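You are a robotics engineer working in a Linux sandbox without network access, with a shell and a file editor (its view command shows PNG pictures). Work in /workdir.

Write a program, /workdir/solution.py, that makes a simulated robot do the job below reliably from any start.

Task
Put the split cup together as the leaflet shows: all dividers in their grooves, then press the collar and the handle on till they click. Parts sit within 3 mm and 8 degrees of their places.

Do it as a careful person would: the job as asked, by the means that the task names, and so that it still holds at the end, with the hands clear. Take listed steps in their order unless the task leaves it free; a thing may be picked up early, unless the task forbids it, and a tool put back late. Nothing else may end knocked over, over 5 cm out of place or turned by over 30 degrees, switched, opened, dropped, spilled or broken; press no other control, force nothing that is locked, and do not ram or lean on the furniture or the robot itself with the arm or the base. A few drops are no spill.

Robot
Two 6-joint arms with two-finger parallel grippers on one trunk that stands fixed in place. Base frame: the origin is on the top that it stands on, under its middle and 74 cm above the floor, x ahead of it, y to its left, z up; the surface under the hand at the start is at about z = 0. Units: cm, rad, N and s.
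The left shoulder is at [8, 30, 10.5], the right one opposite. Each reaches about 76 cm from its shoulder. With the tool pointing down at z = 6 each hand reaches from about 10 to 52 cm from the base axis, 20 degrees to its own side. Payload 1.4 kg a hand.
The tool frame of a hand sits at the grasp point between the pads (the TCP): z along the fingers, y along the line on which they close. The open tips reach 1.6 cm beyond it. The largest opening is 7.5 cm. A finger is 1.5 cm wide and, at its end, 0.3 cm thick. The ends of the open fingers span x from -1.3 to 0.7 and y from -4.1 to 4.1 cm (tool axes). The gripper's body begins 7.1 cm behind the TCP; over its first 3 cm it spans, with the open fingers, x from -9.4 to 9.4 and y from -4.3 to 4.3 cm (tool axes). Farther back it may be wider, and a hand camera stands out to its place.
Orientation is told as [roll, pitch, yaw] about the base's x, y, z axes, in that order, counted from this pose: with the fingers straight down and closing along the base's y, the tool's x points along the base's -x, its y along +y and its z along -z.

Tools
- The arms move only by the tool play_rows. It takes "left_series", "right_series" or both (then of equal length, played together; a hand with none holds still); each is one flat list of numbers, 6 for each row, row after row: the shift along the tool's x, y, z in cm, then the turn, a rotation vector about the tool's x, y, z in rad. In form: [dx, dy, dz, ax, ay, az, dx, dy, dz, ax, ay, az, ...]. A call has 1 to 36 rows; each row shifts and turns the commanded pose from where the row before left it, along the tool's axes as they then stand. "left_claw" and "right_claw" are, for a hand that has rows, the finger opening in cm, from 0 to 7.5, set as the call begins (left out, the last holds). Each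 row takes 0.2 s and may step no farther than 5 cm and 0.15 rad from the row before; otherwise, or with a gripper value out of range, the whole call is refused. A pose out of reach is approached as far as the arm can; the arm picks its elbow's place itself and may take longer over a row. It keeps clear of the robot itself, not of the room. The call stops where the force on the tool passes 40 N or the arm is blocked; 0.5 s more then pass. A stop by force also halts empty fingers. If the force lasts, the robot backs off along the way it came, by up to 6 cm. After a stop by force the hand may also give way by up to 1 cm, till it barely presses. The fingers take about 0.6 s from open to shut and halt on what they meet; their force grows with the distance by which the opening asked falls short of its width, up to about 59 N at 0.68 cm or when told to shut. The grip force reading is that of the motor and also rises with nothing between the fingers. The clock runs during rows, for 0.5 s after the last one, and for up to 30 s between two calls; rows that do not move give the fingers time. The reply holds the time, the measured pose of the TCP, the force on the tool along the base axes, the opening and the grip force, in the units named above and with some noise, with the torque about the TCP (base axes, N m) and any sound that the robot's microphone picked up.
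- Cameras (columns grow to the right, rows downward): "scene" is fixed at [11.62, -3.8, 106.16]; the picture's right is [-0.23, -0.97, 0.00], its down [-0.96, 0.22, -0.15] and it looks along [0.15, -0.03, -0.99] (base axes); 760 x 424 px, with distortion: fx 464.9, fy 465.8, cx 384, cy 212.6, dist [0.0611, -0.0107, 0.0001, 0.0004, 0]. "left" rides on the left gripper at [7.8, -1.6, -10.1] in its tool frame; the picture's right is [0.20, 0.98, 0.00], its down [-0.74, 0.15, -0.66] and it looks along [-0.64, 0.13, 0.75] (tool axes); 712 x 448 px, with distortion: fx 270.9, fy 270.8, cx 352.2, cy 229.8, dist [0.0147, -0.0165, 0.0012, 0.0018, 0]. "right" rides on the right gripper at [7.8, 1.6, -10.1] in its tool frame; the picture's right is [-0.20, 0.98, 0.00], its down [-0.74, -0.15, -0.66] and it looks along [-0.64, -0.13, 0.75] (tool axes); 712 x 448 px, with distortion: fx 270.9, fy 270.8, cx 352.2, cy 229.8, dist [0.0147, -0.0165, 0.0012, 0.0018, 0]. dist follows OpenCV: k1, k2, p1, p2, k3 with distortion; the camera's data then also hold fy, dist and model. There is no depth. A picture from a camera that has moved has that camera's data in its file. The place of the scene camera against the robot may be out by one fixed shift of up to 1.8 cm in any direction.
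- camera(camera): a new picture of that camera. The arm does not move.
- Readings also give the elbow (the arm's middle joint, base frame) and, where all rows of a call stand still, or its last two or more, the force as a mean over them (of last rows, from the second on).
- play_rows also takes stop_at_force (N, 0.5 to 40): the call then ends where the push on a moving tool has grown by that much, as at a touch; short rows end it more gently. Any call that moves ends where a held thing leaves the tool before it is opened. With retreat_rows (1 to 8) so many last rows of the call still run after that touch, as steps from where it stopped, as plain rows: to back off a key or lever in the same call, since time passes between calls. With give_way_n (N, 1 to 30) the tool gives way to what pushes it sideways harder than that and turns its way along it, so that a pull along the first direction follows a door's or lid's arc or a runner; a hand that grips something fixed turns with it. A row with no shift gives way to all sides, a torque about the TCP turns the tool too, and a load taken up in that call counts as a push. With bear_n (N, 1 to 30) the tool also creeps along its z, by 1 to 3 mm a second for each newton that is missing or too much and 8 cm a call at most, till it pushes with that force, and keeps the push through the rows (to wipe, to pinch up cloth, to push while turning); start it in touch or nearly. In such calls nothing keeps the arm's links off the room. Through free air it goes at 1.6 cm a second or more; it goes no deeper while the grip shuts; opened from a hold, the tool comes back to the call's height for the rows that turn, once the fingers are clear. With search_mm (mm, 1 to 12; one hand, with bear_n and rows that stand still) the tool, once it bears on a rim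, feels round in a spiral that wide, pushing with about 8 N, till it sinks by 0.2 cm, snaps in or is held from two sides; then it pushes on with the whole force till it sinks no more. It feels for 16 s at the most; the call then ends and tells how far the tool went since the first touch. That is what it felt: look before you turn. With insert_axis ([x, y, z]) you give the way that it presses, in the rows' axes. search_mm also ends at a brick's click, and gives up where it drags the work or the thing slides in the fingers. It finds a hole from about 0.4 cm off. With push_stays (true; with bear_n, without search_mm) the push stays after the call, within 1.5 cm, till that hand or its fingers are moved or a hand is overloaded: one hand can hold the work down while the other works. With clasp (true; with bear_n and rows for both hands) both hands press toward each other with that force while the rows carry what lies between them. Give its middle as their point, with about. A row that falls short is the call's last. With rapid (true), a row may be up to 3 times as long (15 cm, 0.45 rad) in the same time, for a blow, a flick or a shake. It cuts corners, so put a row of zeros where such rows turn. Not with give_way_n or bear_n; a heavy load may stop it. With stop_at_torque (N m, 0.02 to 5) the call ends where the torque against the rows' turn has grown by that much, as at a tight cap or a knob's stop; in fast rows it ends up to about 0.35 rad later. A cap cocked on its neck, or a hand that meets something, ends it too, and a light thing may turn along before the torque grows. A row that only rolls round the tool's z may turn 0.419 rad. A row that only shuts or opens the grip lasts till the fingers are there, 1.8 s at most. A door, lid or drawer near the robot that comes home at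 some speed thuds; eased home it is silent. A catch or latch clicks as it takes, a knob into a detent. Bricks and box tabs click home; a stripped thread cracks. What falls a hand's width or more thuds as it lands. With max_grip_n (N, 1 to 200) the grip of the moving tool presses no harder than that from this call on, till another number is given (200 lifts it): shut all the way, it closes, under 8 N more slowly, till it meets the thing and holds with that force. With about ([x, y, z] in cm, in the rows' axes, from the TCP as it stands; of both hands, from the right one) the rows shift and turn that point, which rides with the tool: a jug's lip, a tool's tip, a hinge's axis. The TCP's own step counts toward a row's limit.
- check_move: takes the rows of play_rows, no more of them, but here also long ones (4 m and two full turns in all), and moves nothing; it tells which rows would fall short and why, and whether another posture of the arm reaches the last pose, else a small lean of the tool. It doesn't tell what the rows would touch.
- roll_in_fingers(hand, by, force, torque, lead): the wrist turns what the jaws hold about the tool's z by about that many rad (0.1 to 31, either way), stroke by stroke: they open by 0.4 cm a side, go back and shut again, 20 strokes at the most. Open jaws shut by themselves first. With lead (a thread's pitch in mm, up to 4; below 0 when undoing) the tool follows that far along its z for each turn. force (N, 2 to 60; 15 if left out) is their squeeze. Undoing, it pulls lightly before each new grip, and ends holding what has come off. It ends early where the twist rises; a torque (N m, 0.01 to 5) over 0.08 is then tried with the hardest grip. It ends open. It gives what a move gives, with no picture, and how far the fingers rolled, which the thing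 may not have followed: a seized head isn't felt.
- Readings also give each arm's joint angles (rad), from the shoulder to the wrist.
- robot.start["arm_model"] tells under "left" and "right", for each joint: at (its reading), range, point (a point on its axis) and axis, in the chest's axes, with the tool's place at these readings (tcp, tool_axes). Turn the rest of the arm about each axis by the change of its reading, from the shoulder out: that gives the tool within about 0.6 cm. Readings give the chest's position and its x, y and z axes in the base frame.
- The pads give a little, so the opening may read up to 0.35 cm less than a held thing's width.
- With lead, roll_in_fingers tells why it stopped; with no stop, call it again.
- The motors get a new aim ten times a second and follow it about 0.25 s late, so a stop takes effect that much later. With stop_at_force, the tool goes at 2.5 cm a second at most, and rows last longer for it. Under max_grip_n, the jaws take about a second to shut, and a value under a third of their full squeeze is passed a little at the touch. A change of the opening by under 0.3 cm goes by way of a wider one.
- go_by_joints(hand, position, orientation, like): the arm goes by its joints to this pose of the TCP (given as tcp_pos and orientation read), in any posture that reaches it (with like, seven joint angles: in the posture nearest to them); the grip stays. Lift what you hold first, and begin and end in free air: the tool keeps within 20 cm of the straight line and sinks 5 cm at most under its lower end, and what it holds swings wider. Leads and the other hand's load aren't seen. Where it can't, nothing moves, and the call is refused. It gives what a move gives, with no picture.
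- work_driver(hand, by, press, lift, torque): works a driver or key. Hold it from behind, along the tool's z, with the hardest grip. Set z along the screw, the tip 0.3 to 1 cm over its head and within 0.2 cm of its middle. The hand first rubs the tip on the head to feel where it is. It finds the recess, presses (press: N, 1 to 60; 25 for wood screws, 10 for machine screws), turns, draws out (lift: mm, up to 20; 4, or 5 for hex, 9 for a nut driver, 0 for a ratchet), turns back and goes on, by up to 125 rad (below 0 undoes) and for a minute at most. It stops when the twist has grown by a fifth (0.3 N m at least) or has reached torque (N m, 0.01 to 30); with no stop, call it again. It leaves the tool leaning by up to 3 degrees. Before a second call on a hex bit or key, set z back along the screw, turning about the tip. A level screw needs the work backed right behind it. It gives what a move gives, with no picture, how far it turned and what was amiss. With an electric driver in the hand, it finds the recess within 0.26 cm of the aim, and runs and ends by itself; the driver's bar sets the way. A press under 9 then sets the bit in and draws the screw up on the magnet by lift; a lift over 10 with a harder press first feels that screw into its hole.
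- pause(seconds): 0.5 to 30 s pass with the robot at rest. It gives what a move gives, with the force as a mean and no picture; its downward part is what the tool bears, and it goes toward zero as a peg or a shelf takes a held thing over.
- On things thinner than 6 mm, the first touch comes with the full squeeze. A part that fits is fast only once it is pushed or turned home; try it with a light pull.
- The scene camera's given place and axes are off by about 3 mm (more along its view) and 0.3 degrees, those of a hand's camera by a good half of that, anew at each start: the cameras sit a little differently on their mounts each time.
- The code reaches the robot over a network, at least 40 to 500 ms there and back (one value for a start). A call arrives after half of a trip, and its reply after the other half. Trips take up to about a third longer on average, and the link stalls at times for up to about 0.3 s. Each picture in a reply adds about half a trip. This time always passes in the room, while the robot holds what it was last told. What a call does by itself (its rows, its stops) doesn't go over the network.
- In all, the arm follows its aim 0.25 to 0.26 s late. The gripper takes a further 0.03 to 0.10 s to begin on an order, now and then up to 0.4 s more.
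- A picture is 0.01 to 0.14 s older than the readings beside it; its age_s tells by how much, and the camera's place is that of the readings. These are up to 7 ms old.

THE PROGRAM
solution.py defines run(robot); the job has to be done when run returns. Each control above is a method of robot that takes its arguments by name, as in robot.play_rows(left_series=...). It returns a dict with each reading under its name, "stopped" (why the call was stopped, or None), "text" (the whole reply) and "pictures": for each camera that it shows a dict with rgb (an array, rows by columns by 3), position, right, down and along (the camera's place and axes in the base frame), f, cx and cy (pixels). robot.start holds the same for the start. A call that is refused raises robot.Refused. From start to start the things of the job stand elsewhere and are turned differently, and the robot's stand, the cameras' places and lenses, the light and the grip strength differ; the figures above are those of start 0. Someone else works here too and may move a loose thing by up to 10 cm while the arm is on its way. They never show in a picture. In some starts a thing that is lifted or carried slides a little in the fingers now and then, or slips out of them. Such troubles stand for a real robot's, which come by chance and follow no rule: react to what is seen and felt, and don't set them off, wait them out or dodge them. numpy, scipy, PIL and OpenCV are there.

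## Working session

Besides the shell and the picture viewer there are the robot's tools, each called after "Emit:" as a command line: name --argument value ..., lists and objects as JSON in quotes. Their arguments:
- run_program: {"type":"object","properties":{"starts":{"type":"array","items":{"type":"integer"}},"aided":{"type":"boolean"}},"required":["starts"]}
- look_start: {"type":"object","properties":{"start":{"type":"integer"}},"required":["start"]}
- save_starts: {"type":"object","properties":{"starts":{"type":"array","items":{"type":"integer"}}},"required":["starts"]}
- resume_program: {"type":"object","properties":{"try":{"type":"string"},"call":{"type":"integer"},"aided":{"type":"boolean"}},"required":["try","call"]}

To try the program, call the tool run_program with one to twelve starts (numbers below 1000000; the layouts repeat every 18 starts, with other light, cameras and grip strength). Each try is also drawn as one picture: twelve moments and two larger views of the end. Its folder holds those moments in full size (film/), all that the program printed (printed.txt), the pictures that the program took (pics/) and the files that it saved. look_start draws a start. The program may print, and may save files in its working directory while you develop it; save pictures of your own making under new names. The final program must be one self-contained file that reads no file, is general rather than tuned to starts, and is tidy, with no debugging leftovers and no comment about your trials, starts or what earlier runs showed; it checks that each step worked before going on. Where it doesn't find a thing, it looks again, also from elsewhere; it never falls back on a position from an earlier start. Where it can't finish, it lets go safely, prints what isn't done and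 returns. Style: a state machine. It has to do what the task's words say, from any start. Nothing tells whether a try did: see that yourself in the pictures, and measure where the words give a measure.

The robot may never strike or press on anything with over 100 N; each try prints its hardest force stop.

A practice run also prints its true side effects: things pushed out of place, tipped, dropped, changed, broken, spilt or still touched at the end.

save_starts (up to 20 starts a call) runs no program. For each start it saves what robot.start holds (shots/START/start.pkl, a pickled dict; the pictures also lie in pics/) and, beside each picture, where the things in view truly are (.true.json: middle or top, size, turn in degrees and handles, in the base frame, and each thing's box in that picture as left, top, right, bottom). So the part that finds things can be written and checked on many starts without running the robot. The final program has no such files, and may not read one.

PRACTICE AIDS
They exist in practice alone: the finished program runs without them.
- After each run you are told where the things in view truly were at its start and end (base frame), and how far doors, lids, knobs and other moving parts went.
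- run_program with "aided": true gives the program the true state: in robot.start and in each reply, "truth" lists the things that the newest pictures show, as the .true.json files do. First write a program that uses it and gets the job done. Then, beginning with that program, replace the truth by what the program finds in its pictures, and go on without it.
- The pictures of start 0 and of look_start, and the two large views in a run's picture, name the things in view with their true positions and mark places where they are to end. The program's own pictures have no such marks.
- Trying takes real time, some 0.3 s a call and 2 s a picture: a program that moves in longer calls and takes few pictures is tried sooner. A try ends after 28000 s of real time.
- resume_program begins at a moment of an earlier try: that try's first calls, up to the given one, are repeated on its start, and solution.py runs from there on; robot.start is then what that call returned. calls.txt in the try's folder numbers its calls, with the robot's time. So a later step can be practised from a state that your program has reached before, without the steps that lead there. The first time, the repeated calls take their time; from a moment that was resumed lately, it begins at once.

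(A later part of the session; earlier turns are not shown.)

```bash
cd /workdir; cat src/f_cell.py src/g_plan.py
```

```text
# ---------------------------------------------------------------- the work cell

class Trouble(Exception):
    """A step did not work out; the state machine takes stock and tries again."""


FIT_NOISE = spread(0.015, 0.0015)
NO_SLACK = np.zeros((6, 6))
GOOD_FIT, SURE_FIT, FEWEST_EDGES = 0.42, 0.72, 50
LEAN = {False: 0.015, True: 0.2}
VIEW_AXES = np.array([tool_axes(radians(heading), radians(tilt), radians(roll))
                      for heading in range(-180, 180, 15) for tilt in (-5, 8, 20, 32, 45, 58)
                      for roll in (0, 30, -30, 60, -60, 90, -90)])


class SceneCamera:
    name = "scene"

    def __init__(self, robot, belief):
        self.robot, self.belief, self.frame = robot, belief, None
        self.slot = belief.new_slot([1.0] * 3 + [0.006] * 3)

    def picture(self):
        view = View(self.robot.camera(camera="scene")["pictures"]["scene"])
        self.frame = view.frame
        return view

    def camera(self):
        return self.belief.guess(self.frame, self.slot)


class Cell:
    """What is known of the things and the arms, and the ways to look at them and move among them."""

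    def __init__(self, robot):
        self.belief = belief = Belief()
        self.arms = self.left, self.right = Arm(robot, "left", belief), Arm(robot, "right", belief)
        self.scene = SceneCamera(robot, belief)
        self.board, self.cup = Thing(belief, "board"), Thing(belief, "cup", CUP)
        self.parts = [Thing(belief, *step) for step in STEPS]
        self.seated = []

    def other(self, arm):
        return self.right if arm is self.left else self.left

    @property
    def clicks(self):
        return self.left.clicks + self.right.clicks

    def fixtures(self):
        if not self.board.known:
            return [(POLE, HERE), (UNSURVEYED, HERE)]
        T = self.board.pose
        on_board = [(BOARD, HERE), (LEAFLET, HERE), *FITTINGS]
        return [(TABLE, HERE), (POLE, HERE)] + [(solid, T @ place) for solid, place in on_board]

    def things(self, *but):
        return [(thing.kind.solid, thing.pose) for thing in [self.cup, *self.parts] if thing.known and thing not in but]

    def obstacles(self, arm, *but):
        return self.fixtures() + self.things(arm.load, *but) + self.other(arm).bodies()

    def seats(self, part):
        seat = self.cup.pose @ part.seat
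        return [seat] if part.kind.twin is None else [seat, seat @ part.kind.twin]

    def on_board(self, point, margin=0.0):
        place = apply(inv(self.board.pose), point)[:2]
        return np.all((place > BOARD.low[:2] - margin) & (place < BOARD.high[:2] + margin))

    # -- seeing

    def _built_in(self, thing):
        """The parts that are fitted as one with the cup, once they hide much of it."""
        return self.seated if thing is self.cup and len(self.seated) >= 4 else []

    def _members(self, thing):
        members = [(thing.kind.solid, HERE)] + [(NEST, HERE)] * (thing is self.cup)
        return members + [(part.kind.solid, part.seat) for part in self._built_in(thing)]

    def _in_the_way(self, eye, thing, grow=0.06):
        """What may hide the thing, in the camera's frame."""
        solids = [(solid, T, grow) for solid, T in self.things(thing, *self._built_in(thing))]
        if self.board.known:
            solids += [(solid, T, 0.05) for solid, T in self.fixtures()[3:]]
            if thing.kind.solid.shade == "dark":
                solids.append((BOARD, self.board.pose, 0.25))
        solids += [(solid, T, 0.3 + grow) for arm in self.arms if arm is not eye for solid, T in arm.bodies()]
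        back = inv(eye.camera().pose)
        return [(solid, back @ T, by) for solid, T, by in solids]

    def sight(self, eye, view, thing, slacks=(NO_SLACK,)):
        """Fits a thing where it is believed to be; a good fit goes into the belief and is given back.

        `slacks` are ever wider covariances by which the thing may have moved since it was last seen.
        """
        guess = eye.camera().inverse() @ thing.guess()
        known, others = self.belief.spread_of(guess) + FIT_NOISE, self._in_the_way(eye, thing)
        best = taken = None
        for slack in slacks:
            fit = view.locate(self._members(thing), guess.pose, known + slack, others)
            if best is None or fit.merit > best.merit + 0.05:
                best, taken = fit, slack
            if best.merit > SURE_FIT:
                break
        DBG_fit(self, eye, view, thing, guess, best, GOOD_FIT)  #DBG
        if best.merit < GOOD_FIT or (thing is self.cup and best.count < FEWEST_EDGES):
            return None
        thing.loosen(taken)
        self.belief.absorb(guess, known + taken, best)
        return best

    def look(self, eye, *things):
        """One picture; gives those of the things that were seen where they are believed to be."""
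        view = eye.picture()
        return [thing for thing in things if thing.known and self.sight(eye, view, thing)]

    def _lying(self, thing, T, shift, turn, lean):
        """The covariance of a thing that lies at about this pose."""
        middle = pose(apply(T, thing.kind.solid.middle))
        return carry_spread(spread([shift, shift, 0.03 + 3 * lean], [lean, lean, turn]), middle, T)

    def lay(self, thing, T, shift=1.0, turn=0.1, astray=False):
        """Believes that the thing lies at about this pose; the cup also tells where the board is."""
        if thing is self.cup:
            level = pose((*T[:2, 3], BOARD_TOP), rz(yaw_of(T)))
            self.board.put(None, level, spread([shift, shift, 0.03], [0.002, 0.002, turn]))
            self.cup.put(self.board, HERE, spread([0.06, 0.06, 0.01], [0.002, 0.002, 0.01]))
        else:
            thing.put(self.board, inv(self.board.pose) @ T, self._lying(thing, T, shift, turn, LEAN[astray]))

    def _seeds(self, eye, view, thing, near, astray):
        """Places where the thing's middle may be: patches of its colour, or for the cup all that both arms reach."""
        frame, solid = eye.camera().pose, thing.kind.solid
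        if thing is self.cup:
            seeds = np.array([(x, y, 5.0) for x in range(23, 42, 6) for y in range(-21, 16, 5)])
            return list(seeds[view.open_to_view(apply(inv(frame), seeds))])
        xs, ys = np.meshgrid(np.arange(10, 56, 0.5), np.arange(-54, 44, 0.5))
        heights = np.full_like(xs, BOARD_TOP + 0.6 * min(solid.high - solid.low))
        grid = apply(inv(frame), np.stack([xs, ys, heights], axis=-1))
        seeds = apply(frame, view.blobs(solid.shade, grid, solid.radius, self._in_the_way(eye, thing, 0.5), 12))
        seeds = [seed for seed in seeds if seed[0] > 13 and (astray or self.on_board(seed, 3.0))]
        return seeds[:4] if near is None else [near] + [seed for seed in seeds if norm(seed - near) < 13][:2]

    def search(self, eye, view, thing, near=None, astray=False):
        """Searches the picture, or its part near a place, for a loose thing; gives merit and pose.

        A thing that is `astray` may lie off the board, or lean on something.
        """
        thing.forget()
        kind, camera, lean = thing.kind, eye.camera(), LEAN[astray]
        back, eye_at, members = inv(camera.pose), camera.pose[:3, 3], self._members(thing)
        others = self._in_the_way(eye, thing)

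        def slide(rank, level, T, by):
            middle = apply(T, kind.solid.middle)
            reach = by * view.focal[0] / max(apply(back, middle)[2], 5)
            score, found = view.slide(members, back @ T, reach, scale=2 + int(reach > 40))
            ray = apply(camera.pose @ found, kind.solid.middle) - eye_at
            return score * 0.93 ** (rank > 1), rank, level, shifted(T, eye_at + ray * (middle[2] - eye_at[2]) / min(ray[2], -1) - middle)

        slid = []
        for seed in self._seeds(eye, view, thing, near, astray):
            level = BOARD_TOP if thing is self.cup or self.on_board(seed) else 0.0
            slid += [slide(rank, level, kind.resting(rz(yaw) @ rest, *seed[:2], level), 2 + 0.25 * kind.solid.radius)
                     for rank, rest in enumerate(kind.rests[:None if astray else kind.usual]) for yaw in np.arange(0, 2 * pi, pi / 12)]
        if thing is self.cup:
            members += [(part.kind.solid, part.holder) for part in self.parts if part.holder is not None]
        slid = [max((slide(rank, level, kind.resting(rz(turn) @ T[:3, :3], *apply(T, kind.solid.middle)[:2], level), 1.0)
                     for turn in (-0.09, 0, 0.09)), key=lambda s: s[0])
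                for _, rank, level, T in sorted(slid, key=lambda s: -s[0])[:40]]
        best, taken = (0.0, None), self.things() + self.fixtures()[3:] * self.board.known
        slid = (s for s in sorted(slid, key=lambda s: -s[0]) if astray or gap([(kind.solid, s[3])], taken, 0.0) > -0.35)
        for _, (_, rank, level, T) in zip(range(8), slid):
            cov = self._lying(thing, T, 0.6, 0.12, lean) + carry_spread(self.belief.spread_of(camera), camera.pose, T)
            fit = view.locate(members, back @ T, cov, others)
            in_sight = view.open_to_view(apply(fit.pose, kind.solid.points), others).mean()
            merit = fit.merit * min(1.0, 1.5 * in_sight) * 0.9 ** (rank > 1)
            if merit > best[0] and view.has_shade(kind.solid, fit.pose, others):
                seen = camera.pose @ fit.pose
                upright = rz(rotvec(seen[:3, :3] @ T[:3, :3].T)[2]) @ T[:3, :3]
                best = merit, seen if astray else kind.resting(upright, *apply(seen, kind.solid.middle)[:2], level)
        DBG_search(self, eye, view, thing, best)  #DBG
        return best

    # -- moving

    def clearance(self, arm, q, obstacles, opening=None, enough=3.0):
        bodies = arm.bodies(q, opening)
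        load = [(arm.load.kind.solid, bodies[2][1] @ arm.load.local)] if arm.load else []
        return min(gap(bodies + load, obstacles, enough), gap(bodies[:4] + load, bodies[-1:], enough))

    def _raised(self, arm, q, by):
        """The joints for the tool or its load higher up, leaning outward where the wrist cannot keep its way."""
        T, pivot = arm.tool_at(q), np.zeros(3)
        if arm.load:
            corners = apply(arm.load.local, arm.load.kind.solid.corners)
            heights = apply(T, corners)[:, 2]
            pivot = corners[heights < heights.min() + 1].mean(0)
        place, offsets = apply(T, pivot) + by * Z, arm.belief.mean[arm.offsets]
        for _ in range(4):
            lifted = joints_for(arm.shoulder, shifted(T, place - apply(T, pivot)))
            q = within_limits(lifted - offsets, JOINT_ROOM) + offsets
            T = arm.tool_at(q)
        return q

    def way(self, arm, goal, opening=None):
        """Joint stops that lead to the goal clear of everything, or None."""
        start, obstacles = arm.joints, self.obstacles(arm)
        ends = [self.clearance(arm, q, obstacles, opening) for q in (start, goal)]
        up, down = ([self._raised(arm, q, height) for height in (2, 4.5, 7.5, 11)] for q in (start, goal))
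        climbs = sorted(((i, j) for i in range(5) for j in range(5)), key=sum)
        ways = [up[:i] + down[:j][::-1] + [goal] for i, j in climbs]
        for _ in range(16):
            middle = self._raised(arm, start + (goal - start) * DICE.uniform(), DICE.uniform(3, 14))
            middle = within_limits(middle + DICE.normal(0, 0.25, 6), 0.15)
            ways.append(up[:DICE.integers(4)] + [middle] + down[:DICE.integers(4)][::-1] + [goal])
        tips, legs = [arm.tool_at(q)[:3, 3] for q in (start, goal)], {}

        def free(a, b, wanted):
            """The leg keeps the wanted clearance, or near the way's two ends about what they have."""
            count = int(np.abs(b - a) @ [45, 45, 40, 25, 20, 10] / 2.5) + 2
            for k in sorted(range(1, count + 1), key=lambda k: -(k & -k)):
                q = a + (b - a) * k / count
                tip = arm.tool_at(q)[:3, 3]
                need = min(wanted, *(end - 0.15 + 0.3 * max(norm((tip - at)[:2]), norm(tip - at) - 5) for end, at in zip(ends, tips)))
                if need > -0.3 and self.clearance(arm, q, obstacles, opening, need + 0.01) < need:
                    return False
            return True

        for wanted in (2.5, 1.0):
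            for stops in ways:
                for a, b in zip([start] + stops, stops):
                    if (id(a), id(b), wanted) not in legs:
                        legs[id(a), id(b), wanted] = free(a, b, wanted)
                    if not legs[id(a), id(b), wanted]:
                        break
                else:
                    return stops
        return None

    def move(self, arm, goal, opening=None):
        """Goes to these joint angles; the other arm makes way if it must."""
        stops = self.way(arm, goal, opening)
        if stops is None and not self.other(arm).load:
            self.park(self.other(arm), make_way=False)
            stops = self.way(arm, goal, opening)
        if stops is None or not arm.travel(stops, opening):
            raise Trouble(f"the {arm.name} arm found no free way")

    def park(self, arm, make_way=True):
        goal = np.array([0.2 * np.sign(arm.shoulder[1]), -0.25, -0.1, -0.3, 0, 0])
        if norm(goal - arm.joints) > 0.2:
            stops = self.way(arm, goal)
            if stops is not None:
                arm.travel(stops)

    def vantages(self, arm, target, wishes, distance, subject=(), avoid=(), margin=2.0, size=1.5):
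        """Joint angles from which the arm's camera sees the target, the best first.

        `wishes` are the directions to look along. The `subject` things do not count as being in the way
        of the target and what lies within `size` of it.
        """
        eye = arm.mount[:3, 3]
        poses, costs = [], []
        for slant, extra in ((0.33, 0.0), (0.5, 0.15)):
            directions = VIEW_AXES @ unit(np.array([-slant, -0.05 * eye[1], 1]))
            off = np.arccos(np.clip(directions @ unit(np.array(wishes, float)).T, -1, 1)).min(1)
            for stretch in (1.0, 1.15, 1.35, 1.6):
                stack = np.tile(HERE, (len(VIEW_AXES), 1, 1))
                stack[:, :3, :3], stack[:, :3, 3] = VIEW_AXES, target - stretch * distance * directions - VIEW_AXES @ eye
                poses.append(stack)
                costs.append(off + extra + 0.8 * (stretch - 1))
        poses, costs = np.vstack(poses), np.concatenate(costs)
        keep = (arm.room(poses) > 1.5 * JOINT_ROOM) & (poses[:, 2, 3] > (7.0 if self.board.known else 19.0))
        poses, joints = poses[keep], joints_for(arm.shoulder, poses[keep])
        costs = costs[keep] + 0.06 * norm(joints - arm.joints, axis=1)
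        order = np.argsort(costs)[:3000]
        poses, joints = poses[order], joints[order]
        obstacles = self.obstacles(arm) + list(avoid)
        screens = self.things(arm.load, *subject) + self.other(arm).bodies() + list(avoid)
        eyes = poses[:, :3, :3] @ eye + poses[:, :3, 3]
        hidden = [sum(solid.hides(apply(inv(T), target + size * off), apply(inv(T), eyes)) for solid, T in screens) > 0
                  for off in (0 * X, X, -X, Y, -Y)]
        outline = np.vstack([apply(T, solid.corners) for solid, T in arm.hand(HERE, 7.5)[2:]] + [(0, 0, 1.6)])
        outlines = outline @ poses[:, :3, :3].transpose(0, 2, 1) + poses[:, None, :3, 3]
        for k in np.flatnonzero((np.mean(hidden, axis=0) < 0.3) & clear_of(outlines, obstacles, margin))[:300]:
            if self.clearance(arm, joints[k], obstacles, 7.5, margin) >= margin:
                yield joints[k]

    def watch(self, arm, target, wishes, distance, **options):
        """Brings an empty hand's camera to bear on the target. Gives False if it cannot."""
        for _, q in zip(range(6), self.vantages(arm, np.array(target, float), wishes, distance, **options)):
            stops = self.way(arm, q, 7.5)
            if stops is not None:
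                return arm.travel(stops, 7.5)
        return False


# ---------------------------------------------------------------- choosing grips

HOVER = 1.6


@dataclass
class Hold:
    """An arm with a grip on a part at some pose, and how awkward that is."""
    arm: Arm
    grip: Grip
    place: np.ndarray
    cost: float


@dataclass
class Plan:
    """How to pick a part up, and then to seat it, hand it over, or put it down in a handier way."""
    pick: Hold
    cost: float
    seat: Hold = None
    meeting: np.ndarray = None
    spot: np.ndarray = None


class Planner:
    """Finds grips for one part; the `shunned` ones have failed before and count as more awkward."""

    def __init__(self, cell, part, shunned=()):
        self.cell, self.part, self.kind, self.shunned = cell, part, part.kind, shunned
        self.obstacles = cell.fixtures() + cell.things(part)
        self.seats = cell.seats(part)
        self.seatings = [hold for T in self.seats for hold in self.holds(T, self.kind.seating, self.kind.entry + HOVER, 0.5)]
        self._meetings = {}

    def hold(self, arm, grip, place, rise, slack=None):
        """The hold, if the hand reaches it, and `rise` above it, and fits there."""
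        T = place @ grip.tool
        room = arm.room(np.array([T, shifted(T, rise * Z)])).min()
        if room < JOINT_ROOM:
            return None
        bodies = arm.bodies(joints_for(arm.shoulder, T), grip.opening if slack is None else grip.width + slack)
        around = self.obstacles + [(self.kind.solid, place)]
        bulk = min(gap(bodies[2:], around, 2.5), gap(bodies[:4], bodies[-1:], 2.5))
        if bulk < 0.35 or gap([(s, shifted(P, 0.1 * Z)) for s, P in bodies[:2]], around, 0.1) < 0.03:
            return None
        fingers = gap(bodies[:2], self.obstacles[3:], 0.8)
        failures = sum(grip is other for other in self.shunned)
        return Hold(arm, grip, place, grip.cost + 0.04 / room + 0.3 * (2.5 - bulk) + (0.8 - fingers) + 0.8 * failures)

    def holds(self, place, grips, rise, slack=None):
        found = (self.hold(arm, grip, place, rise, slack) for arm in self.cell.arms for grip in grips)
        return sorted(filter(None, found), key=lambda hold: hold.cost)

    def picks(self, place):
        down = [grip for grip in self.kind.seating + self.kind.carrying if (place @ grip.tool)[2, 2] < -0.45]
        return self.holds(place, down, 2.5)

    def meeting(self, giver, gives, seat):
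        """Where in the air the seating hand can take the part from the other one: (cost, pose) or None."""
        key = giver.name, id(gives), id(seat.grip)
        if key not in self._meetings:
            self._meetings[key] = self._find_meeting(giver, gives, seat.arm, seat.grip)
        return self._meetings[key]

    def _find_meeting(self, giver, gives, taker, takes):
        between = gap(giver.hand(gives.tool, gives.width + 1.0), taker.hand(takes.tool, takes.opening), 2.0)
        if between < 0.5:
            return None
        spots = [(x, y, z) for x in (24, 30, 36, 42) for y in (-10, -3, 3, 10) for z in (15, 19, 23)]
        tools = np.tile(HERE, (len(spots), len(MEETING_AXES), 1, 1))
        tools[..., :3, :3], tools[..., :3, 3] = MEETING_AXES, np.array(spots)[:, None]
        places = tools.reshape(-1, 4, 4) @ inv(takes.tool)
        room = np.minimum.reduce([giver.room(places @ gives.tool), giver.room(places @ gives.tool @ pose(-3 * Z)),
                                  taker.room(places @ takes.tool), taker.room(places @ takes.tool @ pose(-4 * Z))])
        for k in np.argsort(0.01 * places[:, 2, 3] - np.minimum(room, 0.4))[:60]:
            if room[k] < 2 * JOINT_ROOM:
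                break
            one = giver.bodies(joints_for(giver.shoulder, places[k] @ gives.tool), gives.width)
            two = taker.bodies(joints_for(taker.shoulder, places[k] @ takes.tool), takes.opening)
            if min(gap(one + two + [(self.kind.solid, places[k])], self.obstacles), gap(one[4:], two), gap(one, two[4:])) >= 3:
                return 0.04 / room[k] + 0.5 * (2.0 - between), places[k]
        return None

    def onward(self, pick, limit=np.inf):
        """The best way to the seat for a part in this hold, if it costs less than the limit."""
        best, tried = None, 0
        for seat in self.seatings:
            cost = pick.cost + seat.cost
            if seat.arm is pick.arm and seat.grip is pick.grip and cost < limit:
                best, limit = Plan(pick, cost, seat), cost
        for seat in self.seatings:
            cost = pick.cost + seat.cost + 3.0
            if seat.arm is not pick.arm and cost < limit and tried < 4:
                tried += 1
                meeting = self.meeting(pick.arm, pick.grip, seat)
                if meeting and cost + meeting[0] < limit:
                    limit = cost + meeting[0]
                    best = Plan(pick, limit, seat, meeting[1])
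        return best

    def from_rest(self, picks, limit=np.inf):
        best = None
        for pick in picks:
            best = self.onward(pick, best.cost if best else limit) or best
        return best

    def spots(self, place):
        """Free places on the board for the part, lying as it does now but turned any way."""
        board, solid = self.cell.board.pose, self.kind.solid
        for x, y in ((13, 0), (20, 0), (9, 14), (0, 14), (-9, 13), (-17, 13), (26, 5), (-20, 0.5)):
            centre = apply(board, (x, y, 0))
            for yaw in np.arange(0, 2 * pi, pi / 6):
                spot = self.kind.resting(rz(yaw) @ place[:3, :3], *centre[:2], BOARD_TOP)
                if gap([(solid, spot)], self.obstacles[3:], 1.0) >= 1.0:
                    yield spot

    def low_spots(self, arm):
        """Free places that the arm reaches with the part, which it tips as little as it must."""
        T = self.part.pose
        for tip in (np.eye(3), rx(0.4), rx(-0.4), ry(0.4), ry(-0.4)):
            for spot in self.spots(pose(R=tip) @ T):
                tool = spot @ inv(self.part.local)
                if arm.room(np.array([tool, shifted(tool, 2.5 * Z)])).min() > JOINT_ROOM:
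                    if gap(arm.bodies(joints_for(arm.shoulder, tool), arm.opening + 0.6), self.obstacles, 0.1) > 0:
                        yield spot

    def set_down(self, picks, place, limit=np.inf):
        """The best plan that first puts the part down somewhere else."""
        best, options = None, []
        for spot in self.spots(place):
            for pick in picks:
                T = spot @ pick.grip.tool
                room = pick.arm.room(np.array([T, shifted(T, 2.5 * Z)])).min()
                if room > JOINT_ROOM:
                    options.append((spot, pick))
        onward = {}
        for spot, pick in options:
            if id(spot) not in onward:
                onward[id(spot)] = self.from_rest(self.picks(spot)[:8], limit - 2.0)
            then = onward[id(spot)]
            if then and 2.0 + pick.cost + then.cost < limit:
                down = self.hold(pick.arm, pick.grip, spot, 2.5)
                if down and 2.0 + pick.cost + down.cost + then.cost < limit:
                    limit = 2.0 + pick.cost + down.cost + then.cost
                    best = Plan(pick, limit, spot=spot)
        return best

    def plan(self):
        """The best plan for the part as it lies."""
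        place = self.part.pose
        picks = self.picks(place)
        return self.from_rest(picks) or self.set_down(picks, place)

    def plan_from_hand(self, arm):
        """The best plan for a part that is held already, however it has slid."""
        held = Hold(arm, Grip(inv(self.part.local), arm.grip.width, arm.grip.opening, 0.0), self.part.pose, 0.0)
        if any(arm.grip is grip for grip in self.kind.seating):
            seatings = (self.hold(arm, held.grip, seat, self.kind.entry + HOVER, 0.5) for seat in self.seats)
            self.seatings += filter(None, seatings)
        lying = [pose(R=rest) for rest in self.kind.rests if (rest @ held.grip.tool[:3, :3])[2, 2] < -0.45]
        return self.onward(held) or next(filter(None, (self.set_down([held], T) for T in lying)), None)

    def pressing(self):
        return next(iter(self.holds(self.part.pose, self.kind.pressing, 2.5)), None)


MEETING_AXES = np.array([tool_axes(radians(heading), radians(tilt), radians(roll))
                         for heading in range(-120, 121, 20) for tilt in (15, 35, 55, 75, 95)
                         for roll in range(-90, 91, 30)])
```

```bash
cd /workdir; cat src/e_arm.py; cat dev/dbg.py; cat dev/lg dev/build.py
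```

```text
# ---------------------------------------------------------------- the arms' geometry

DOWN = np.diag([-1.0, 1.0, -1.0])
JOINT_LOW = np.array([-2.2, -1.536, -1.28, -3.107, -1.536, -2.059])
JOINT_HIGH = np.array([2.2, 2.059, 1.483, -0.035, 1.536, 2.059])
JOINT_ROOM = 0.07
LOW_WEIGHT = np.array([1, 1, 0.2, 1, 1, 1])  # a nearly straight elbow has little reach left
JOINT_AXES = np.array([Z, Y, Y, Y, X, Z])
LINKS = np.array([(0, 0, 0), (2, 0, 0), (0, 0, 26.4), (24.5, 0, 6), (0, 0, -7.4), (0, 0, 0)])
FLANGE = pose((-4.4, 0, -16.63), DOWN)

FINGER_SECTIONS = [box(-0.4, 0.9, 0, 0.25, 1.55, 1.6), box(-3.3, 0.9, 0, 0.75, -1.35, -1.3),
                   box(-6.8, 0.9, 0, 2.3, -5.05, -5.0), box(-9.4, 0.9, 0, 2.3, -7.0, -6.95)]
FINGER_PIECES = [np.vstack(pair) for pair in zip(FINGER_SECTIONS, FINGER_SECTIONS[1:])]
FINGERS = [Solid(FINGER_PIECES, step=0.6), Solid([mirrored(piece, 1) for piece in FINGER_PIECES], step=0.6)]
PALM = Solid([box(-9.4, 1.2, -5, 5, -10, -6.2), box(-7.6, -1.2, -3.2, 3.2, -19, -10)], step=1.0)
CAMERA_BODY = Solid([box(5.8, 9.8, -2, 2, -12.5, -8.6), box(-1.2, 7, -1, 1, -13.5, -11)], step=1.0)
LIMBS = {1: Solid([box(-3.8, 3.8, -4, 4, -5, 29)], step=3),
         2: Solid([box(-3.5, 6, -4, 4, -3, 9.5), box(6, 27.5, -3.2, 3.2, 3, 9)], step=2),
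         3: Solid([box(-3.5, 3.5, -3.5, 3.5, -10.5, 3)], step=2)}


def tool_axes(heading, tilt, roll=0.0):
    """The fingers lean by `tilt` from straight down toward `heading`."""
    return rz(heading) @ ry(-tilt) @ rz(roll) @ DOWN


def link_frames(shoulder, q):
    """The frame after each joint and, last, the tool's."""
    frames = [pose(shoulder)]
    for link, axis, angle in zip(LINKS, JOINT_AXES, q):
        frames.append(frames[-1] @ pose(link, rot(axis * angle)))
    return frames[1:] + [frames[-1] @ FLANGE]


def joints_for(shoulder, T):
    """Joint angles for one tool pose or a stack of them; the elbow is straight for what is too far."""
    wrist = T[..., :3, 3] - 4.4 * T[..., :3, 0] - 16.63 * T[..., :3, 2] - shoulder
    pan = np.arctan2(wrist[..., 1], wrist[..., 0])
    M = T[..., :3, :3] @ DOWN
    c, s = np.cos(pan)[..., None], np.sin(pan)[..., None]
    ahead, aside = c * M[..., 0, :] + s * M[..., 1, :], c * M[..., 1, :] - s * M[..., 0, :]
    pitch = np.arctan2(ahead[..., 2], M[..., 2, 2])
    r = np.hypot(wrist[..., 0], wrist[..., 1]) - 2 + 7.4 * np.sin(pitch)
    h = wrist[..., 2] + 7.4 * np.cos(pitch)
    upper, fore, span = 26.4, np.hypot(24.5, 6), np.hypot(r, h)
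    span = np.clip(span, 3, upper + fore - 1e-3)
    lift = np.arctan2(r, h) - np.arccos((upper ** 2 + span ** 2 - fore ** 2) / (2 * upper * span))
    bend = pi - np.arccos((upper ** 2 + fore ** 2 - span ** 2) / (2 * upper * fore)) - np.arctan2(24.5, 6)
    return np.stack([pan, lift, bend, pitch - lift - bend, -np.arcsin(np.clip(aside[..., 2], -1, 1)),
                     np.arctan2(aside[..., 0], aside[..., 1])], axis=-1)


def joint_room(q):
    """How far the joints are from their nearest limit."""
    return np.minimum((q - JOINT_LOW) * LOW_WEIGHT, JOINT_HIGH - q).min(-1)


def within_limits(q, room):
    return np.clip(q, JOINT_LOW + room / LOW_WEIGHT, JOINT_HIGH - room)


def gravity_loads(frames):
    """The torque, in N m, that the arm's weight puts on each joint."""
    weights = [(1, (0, 0, 13), 13.7), (2, (12, 0, 5), 8.8), (2, (24.5, 0, 6), 4.9), (6, (-4, 0, -14), 12.8)]
    loads = np.zeros(6)
    for link, centre, weight in weights:
        for j in range(1, min(link, 4) + 1):
            lever, axis = apply(frames[link], centre) - frames[j][:3, 3], frames[j][:3, :3] @ JOINT_AXES[j]
            loads[j] += weight * (lever[0] * axis[1] - lever[1] * axis[0]) / 100
    return loads


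# ---------------------------------------------------------------- estimation

class Guess:
    """A pose together with its dependence on the belief's unknowns (as twists along its own axes)."""

    def __init__(self, T, jacobian):
        self.pose, self.jacobian = T, jacobian

    def __matmul__(self, other):
        return Guess(self.pose @ other.pose, adjoint(inv(other.pose)) @ self.jacobian + other.jacobian)

    def inverse(self):
        return Guess(inv(self.pose), -adjoint(self.pose) @ self.jacobian)


class Belief:
    """A Kalman filter over the arms' errors and the things' poses, in slots of six numbers."""

    SIZE = 108

    def __init__(self):
        self.mean, self.cov, self.used = np.zeros(self.SIZE), np.zeros((self.SIZE, self.SIZE)), 0

    def new_slot(self, deviations):
        slot = slice(self.used, self.used + 6)
        self.used += 6
        self.reset(slot, np.diag(np.square(np.broadcast_to(deviations, 6))))
        return slot

    def reset(self, slot, cov):
        self.mean[slot] = self.cov[slot] = self.cov[:, slot] = 0
        self.cov[slot, slot] = cov

    def fade(self, slot, keep, added):
        self.mean[slot] *= keep
        self.cov[slot] *= keep
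        self.cov[:, slot] *= keep
        self.cov[slot, slot] += added

    def guess(self, anchor, slot):
        return Guess(nudge(anchor, self.mean[slot]), np.eye(self.SIZE)[slot])

    def spread_of(self, guess):
        return guess.jacobian @ self.cov @ guess.jacobian.T

    def absorb(self, guess, prior_cov, fit):
        """Takes in a fit that was made with this guess and covariance as its prior."""
        gain = self.cov @ guess.jacobian.T @ inv(prior_cov)
        self.mean += gain @ twist_between(guess.pose, fit.pose)
        self.cov -= gain @ (prior_cov - fit.cov) @ gain.T
        self.cov = (self.cov + self.cov.T) / 2


class Thing:
    """Something with a pose relative to its parent: the board, the cup, a hand or (None) the base."""

    def __init__(self, belief, name, kind=None, seat=None, holder=None):
        self.belief, self.name, self.kind, self.seat, self.holder = belief, name, kind, seat, holder
        self.slot = belief.new_slot(1.0)
        self.parent = self.anchor = self.last_seen = None

    def put(self, parent, local, cov):
        self.parent, self.anchor = parent, local
        self.belief.reset(self.slot, cov)

    def forget(self):
        if self.known and self.kind:
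            self.last_seen = apply(self.pose, self.kind.solid.middle)
        self.parent = self.anchor = None

    def loosen(self, cov):
        self.belief.fade(self.slot, 1.0, cov)

    @property
    def known(self):
        return self.anchor is not None

    @property
    def local(self):
        return nudge(self.anchor, self.belief.mean[self.slot])

    def guess(self):
        own = self.belief.guess(self.anchor, self.slot)
        return self.parent.guess() @ own if self.parent else own

    @property
    def pose(self):
        return self.parent.pose @ self.local if self.parent else self.local


# ---------------------------------------------------------------- one arm

class Arm:
    """Joint angles and poses are true ones, as far as known, unless they are called `read` or `aim`."""

    DRIFT = 0.008

    def __init__(self, robot, side, belief):
        self.robot, self.name, self.belief = robot, side, belief
        self.shoulder = np.array([6, 30 if side == "left" else -30, 10.5])
        self.offsets, self.sag = belief.new_slot(0.04), belief.new_slot([0, 0.004, 0.006, 0.015, 0.015, 0])
        self.drift = belief.new_slot(self.DRIFT)
        self.mount_slot = belief.new_slot([0.18] * 3 + [0.005] * 3)
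        self.reply, self.load, self.grip, self.clicks = robot.start, None, None, 0
        self.opening = self.reply[side + "_opening"]
        self.aim = self._read_pose()
        self.read = joints_for(self.shoulder, self.aim)
        self.mount = self.mean_mount = inv(self.aim) @ View(robot.start["pictures"][side]).frame
        self.pictures = 0

    def _read_pose(self):
        roll, pitch, yaw = self.reply[self.name + "_orientation"]
        return pose(self.reply[self.name + "_tcp_pos"], rz(yaw) @ ry(pitch) @ rx(roll) @ DOWN)

    def _note(self, T):
        """Takes a new reading; what was learnt about the place just left fades with the way gone."""
        q = joints_for(self.shoulder, T)
        way = np.abs(q - self.read)
        keep = np.exp(-norm(way) / 1.5)
        play = 0.0015 ** 2 * np.minimum(way / 0.02, 1)
        self.belief.fade(self.drift, keep, np.diag((1 - keep ** 2) * self.DRIFT ** 2 + play))
        self.read = q

    def _error_map(self, q):
        rows = np.zeros((6, Belief.SIZE))
        rows[:, self.offsets] = rows[:, self.drift] = np.eye(6)
        rows[:, self.sag] = np.diag(gravity_loads(link_frames(self.shoulder, q)) - [0, 6, 4, 0, 0, 0])
        return rows

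    def error(self, q):
        return self._error_map(q) @ self.belief.mean

    @property
    def joints(self):
        return self.read + self.error(self.read)

    def tool_at(self, q):
        return link_frames(self.shoulder, q)[-1]

    @property
    def pose(self):
        return self.tool_at(self.joints)

    def guess(self):
        *frames, tool = link_frames(self.shoulder, self.joints)
        columns = [adjoint(inv(tool) @ frame)[:, 3:] @ axis for frame, axis in zip(frames, JOINT_AXES)]
        return Guess(tool, np.array(columns).T @ self._error_map(self.read))

    def camera(self):
        return self.guess() @ self.belief.guess(self.mount, self.mount_slot)

    def room(self, T):
        """The joints' room to their limits at one tool pose or a stack of them."""
        return joint_room(joints_for(self.shoulder, T) - self.belief.mean[self.offsets])

    def hand(self, T, opening):
        return [(FINGERS[0], T @ pose((0, opening / 2, 0))), (FINGERS[1], T @ pose((0, -opening / 2, 0))),
                (PALM, T), (CAMERA_BODY, T @ pose((0, self.mount[1, 3], 0)))]

    def bodies(self, q=None, opening=None):
        """The hand, the wrist, the forearm and the upper arm."""
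        frames = link_frames(self.shoulder, self.joints if q is None else q)
        hand = self.hand(frames[-1], self.opening if opening is None else opening)
        return hand + [(LIMBS[k], frames[k]) for k in (3, 2, 1)]

    def _listen(self, reply):
        heard = [line for line in reply["text"].splitlines() if line.startswith("heard")]
        self.clicks += any("snap" in line or "click" in line for line in heard)
        return reply

    def picture(self):
        view = View(self._listen(self.robot.camera(camera=self.name))["pictures"][self.name])
        self.pictures += 1
        self.mean_mount = blend(self.mean_mount, inv(self.tool_at(self.read)) @ view.frame, 1 / self.pictures)
        self._note(view.frame @ inv(self.mean_mount))
        hand = self.hand(inv(nudge(self.mount, self.belief.mean[self.mount_slot])), self.opening)
        view.blockers = [(solid, T, 0.3) for solid, T in hand[:3]]
        return view

    def _play(self, aims, claw=None, **options):
        """Plays read poses as rows. Gives False if the arm was stopped or fell short."""
        if claw is not None:
            options[self.name + "_claw"] = float(claw)
        for first in range(0, len(aims), 36):
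            chunk = aims[first:first + 36]
            rows = [twist_between(a, b) for a, b in zip([self.aim] + chunk, chunk)]
            self.reply = self._listen(self.robot.play_rows(**{self.name + "_series": np.ravel(rows).tolist()}, **options))
            self.aim, self.opening = chunk[-1], self.reply[self.name + "_opening"]
            self._note(self._read_pose())
            DBG_reply(self)  #DBG
            if self.reply["stopped"] or "out of reach" in self.reply["text"]:
                self.aim = self._read_pose()
                return False
        return True

    def _to_aim(self, q):
        return self.tool_at(within_limits(q - self.error(q), 0.02))

    def _rows(self, corners, step):
        """Fills in aims between read poses, evenly in the joints."""
        aims = []
        for A, B in zip(corners, corners[1:]):
            a, b = joints_for(self.shoulder, A), joints_for(self.shoulder, B)
            count = 1
            while True:
                leg = [self.tool_at(a + (b - a) * k / count) for k in range(count + 1)]
                strides = np.array([twist_between(u, v) for u, v in zip(leg, leg[1:])])
                worst = max(norm(strides[:, :3], axis=1).max() / step, norm(strides[:, 3:], axis=1).max() / 0.13)
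                if worst <= 1:
                    break
                count = int(count * worst) + 1
            aims += leg[1:] + [B]
        return aims

    def travel(self, stops, claw=None, step=3.5):
        """Goes through free air by these joint angles. The servo's present lag is carried along."""
        self.aim = self.tool_at(self.read)
        return self._play(self._rows([self.aim] + [self._to_aim(q) for q in stops], step), claw)

    def go(self, T, claw=None, step=1.5):
        """A short, straight move of the tool through free air."""
        start = self.pose
        count = int(norm(T[:3, 3] - start[:3, 3]) / step) + 1
        stops = [joints_for(self.shoulder, blend(start, T, (k + 1) / count)) for k in range(count)]
        self.aim = self.tool_at(self.read)
        aims = [self._to_aim(q) for q in stops]
        return self._play(self._fill(aims) + aims[-1:], claw)

    def _fill(self, aims):
        filled = []
        for a, b in zip([self.aim] + aims, aims):
            twist = twist_between(a, b)
            count = int(max(norm(twist[:3]) / 3, norm(twist[3:]) / 0.1)) + 1
            filled += [blend(a, b, (k + 1) / count) for k in range(count)]
        return filled

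    def steer(self, twists, claw=None, **options):
        """Moves the aim on from where it is, also in touch: each twist, in the tool's axes, counts from here."""
        return self._play(self._fill([nudge(self.aim, twist) for twist in twists]), claw, **options)

    def set_fingers(self, opening, **options):
        return self._play([self.aim] * 4, opening, **options)

    def grips(self, grip):
        """Whether the shut fingers stand as far apart as that grip's width."""
        return max(0.09, grip.width - 0.6) < self.opening < grip.width + 0.4

    @property
    def lag(self):
        """How far the aim lies beyond the reading, in the base's axes."""
        return self.aim[:3, 3] - self.tool_at(self.read)[:3, 3]


# dev-only helpers
import pickle, time, os
np.set_printoptions(precision=2, suppress=True, linewidth=190)
class _D: n=0; t=0; views=0; verbose=False; cpu=time.process_time(); save=True
def DBG(*a):
    if _D.verbose: print(f'[{_D.n} {_D.t:.0f}s]', *a)
    else:
        with open('log.txt','a') as f: print(f'[{_D.n} {_D.t:.0f}s]', *a, file=f)
class DBG_Robot:
    def __init__(s, r):
        s.r=r; s.start=r.start; s.Refused=r.Refused; s.log=[]
    def __getattr__(s, name):
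        f=getattr(s.r,name)
        def call(**k):
            out=f(**k); _D.n+=1; _D.t=out.get('time',_D.t)
            rec=dict(out)
            if out.get('pictures'): rec['pictures']={c:{a:b for a,b in p.items() if a!='rgb'} for c,p in out['pictures'].items()}
            if out.get('pictures'):
                for c,p in out['pictures'].items(): rec['pictures'][c]['png']=cv2.imencode('.png',p['rgb'],[cv2.IMWRITE_PNG_COMPRESSION,1])[1]
            s.log.append((name,k,rec)); _D.last=out
            if out.get('truth') is not None: _D.truth=out['truth']
            return out
        return call
    def dump(s):
        if _D.save: pickle.dump((dict(s.start,pictures={c:dict({a:b for a,b in p.items() if a!='rgb'},png=cv2.imencode('.png',p['rgb'])[1]) for c,p in (s.start.get('pictures') or {}).items()}),s.log),open('calls.pkl','wb'))
def DBG_reply(arm):
    r=arm.reply; t=r['text']
    odd=[l for l in t.split('\n') if not any(l.startswith(k) for k in ('time','left_','right_','chest'))and l.strip() and 'joints allow' not in l]
    if r['stopped'] or odd: DBG('!!',arm.name,r['stopped'],odd)
def DBG_overlay(view,members,T,others,label,prior=None,size=300):
    pts=[np.c_[px,np.array(view.measure(s.shade,px,ac,2)).T] for s,_,i,px,ac in view.group_edges(members,T,others)]
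    if not pts: return
    pts=np.vstack(pts); lo,hi=pts[:,:2].min(0),pts[:,:2].max(0); c=((lo+hi)/2).astype(int); h=int(min(350,max(hi-lo)/2+14))
    im=cv2.copyMakeBorder(view.rgb[:,:,::-1],400,400,400,400,0)[c[1]+400-h:c[1]+400+h,c[0]+400-h:c[0]+400+h]; z=size/(2*h)
    im=cv2.resize(im,(size,size),interpolation=cv2.INTER_CUBIC); im=np.clip(255*(im/255.)**0.75*1.1,0,255).astype(np.uint8)
    for x,y,off,st in pts: cv2.circle(im,(int((x-c[0]+h+.5)*z),int((y-c[1]+h+.5)*z)),1 if z>1.8 else 0,(0,255,0) if st>0.02 and abs(off)<0.9 else (0,0,255),-1)
    if view.size[0]==712: im=im[::-1,::-1].copy()
    cv2.putText(im,label,(2,12),0,0.42,(0,255,255)); os.makedirs('fits',exist_ok=True); _D.views+=1
    cv2.imwrite(f'fits/{_D.n:04d}_{_D.views:04d}.jpg',im,[cv2.IMWRITE_JPEG_QUALITY,92])
def DBG_fit(cell,eye,view,thing,guess,fit,need):
    d=twist_between(guess.pose,fit.pose)
    if fit.count==0: return
    DBG(f'   {eye.name[0]}:{thing.name:20s} merit {fit.merit:.2f} n {fit.count} mis {fit.misfit:.0f}',d[:3],np.degrees(d[3:]).round(1),'' if fit.merit>=need else 'REJ')
    DBG_overlay(view,cell._members(thing),fit.pose,cell._in_the_way(eye,thing),f'{_D.n} {eye.name[0]} {thing.name} {fit.merit:.2f}')
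def DBG_search(cell,eye,view,thing,best):
    DBG(f'   search {eye.name}:{thing.name} {best[0]:.2f}',None if best[1] is None else (apply(best[1],thing.kind.solid.middle),round(np.degrees(yaw_of(best[1]))),best[1][2,:3]))
    if best[1] is not None: DBG_overlay(view,cell._members(thing),inv(eye.camera().pose)@best[1],(),f'{_D.n} S {eye.name[0]} {thing.name} {best[0]:.2f}')

def DBG_truth(name):
    return [(x['centre'],x.get('yaw'),x.get('tilt')) for x in getattr(_D,'truth',[]) if name in x['name']]
def DBG_arm(arm,*a):
    r=arm.reply
    DBG(*a,arm.name,'lag',arm.lag,'F',r.get(arm.name+'_mean force',r[arm.name+'_wrist_force']),'open',arm.opening,'grip',r[arm.name+'_grip_force'])
def DBG_plan(p):
    if p is None: return DBG('no plan')
    def g(h):
        T=h.place@h.grip.tool; return f"{h.arm.name} w{h.grip.width} at{h.grip.tool[:3,3].round(1)} z{T[:3,2].round(1)} x{T[:3,0].round(1)} room{h.arm.room(T):.2f} c{h.cost:.1f}"
    DBG('PLAN',g(p.pick),'| seat',p.seat and g(p.seat),'| meet',None if p.meeting is None else p.meeting[:3,3].round(),'| spot',None if p.spot is None else p.spot[:3,3].round())
def DBG_miss(job,label,h):
    m=job._miss(h); c=job.cell; g=c.cup.guess().inverse()@job.part.guess(); s=np.sqrt(np.diag(c.belief.spread_of(g)))
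    DBG(label,f'h={h:.2f}',m[:3],np.degrees(m[3:]).round(1),'sd',s[:3],np.degrees(s[3:]).round(1),'inhand',(lambda t:np.r_[t[:3],np.degrees(t[3:])].round(2))(twist_between(HERE,job.part.local@job.arm.grip.tool)) if job.arm and job.arm.load else '')
import io,base64,zlib
def _registry(robot):
    reg={'robot':robot}
    for k,v in list(globals().items()):
        if isinstance(v,type) and k[0]!='_' and v.__module__==Solid.__module__: reg[k]=v
        if isinstance(v,Solid): reg[k]=v
        if isinstance(v,Kind):
            reg[k]=v; reg[k+'.solid']=v.solid
            for l in ('seating','carrying','pressing'):
                for i,g in enumerate(getattr(v,l)): reg[f'{k}.{l}.{i}']=g
    return reg
def DBG_snap(job,state):
    if not _D.save: return
    ids={id(v):k for k,v in _registry(job.robot).items()}
    class P(pickle.Pickler):
        def persistent_id(s,o): return ids.get(id(o))
    os.makedirs('snaps',exist_ok=True)
    try:
        with open(f'snaps/{_D.n:04d}_{state.__name__}.pkl','wb') as f: P(f).dump((job.__dict__,state.__name__,_D.n))
    except Exception as e: DBG('snap failed',e)
def DBG_restore(robot,data):
    reg=_registry(robot)
    class U(pickle.Unpickler):
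        def persistent_load(s,k): return reg[k]
    d,state,_D.n=U(io.BytesIO(data)).load()
    job=Job.__new__(Job); job.__dict__.update(d); return job,getattr(job,state)
SNAP=None
#!/bin/bash
# usage: lg rundir from to [all]
awk -v a=${2:-0} -v b=${3:-99999} '{n=substr($1,2)+0; if(n>=a&&n<=b)print}' /workdir/runs/$1*/log.txt | (if [ -z "$4" ]; then grep -v 'merit.*\] *$'; else cat; fi) | sed 's/  */ /g; s/\[ /[/g; s/ \]/]/g; s/ [0-9]*s\]/]/; s/array//g; s/ divider//; s/\([ [-]\)0\./\1./g' | cut -c1-${W:-170}
import sys,glob,re
# usage: build.py [final | extra.py]
def source(final=False,extra=None):
    files=sorted(glob.glob('/workdir/src/*.py')); parts=[open(f).read().rstrip()+'\n\n\n' for f in files]
    if final: return ''.join(l for l in ''.join(parts).splitlines(True) if '#DBG' not in l).rstrip()+'\n'
    return parts[0]+open('/workdir/dev/dbg.py').read()+'\n\n'+''.join(parts[1:])+(open(extra).read() if extra else '')
if __name__=='__main__':
    a=sys.argv[1] if len(sys.argv)>1 else None
    s=source(a=='final',None if a=='final' else a); compile(s,'solution.py','exec'); open('/workdir/solution.py','w').write(s); print(len(s.splitlines()),'lines')
```

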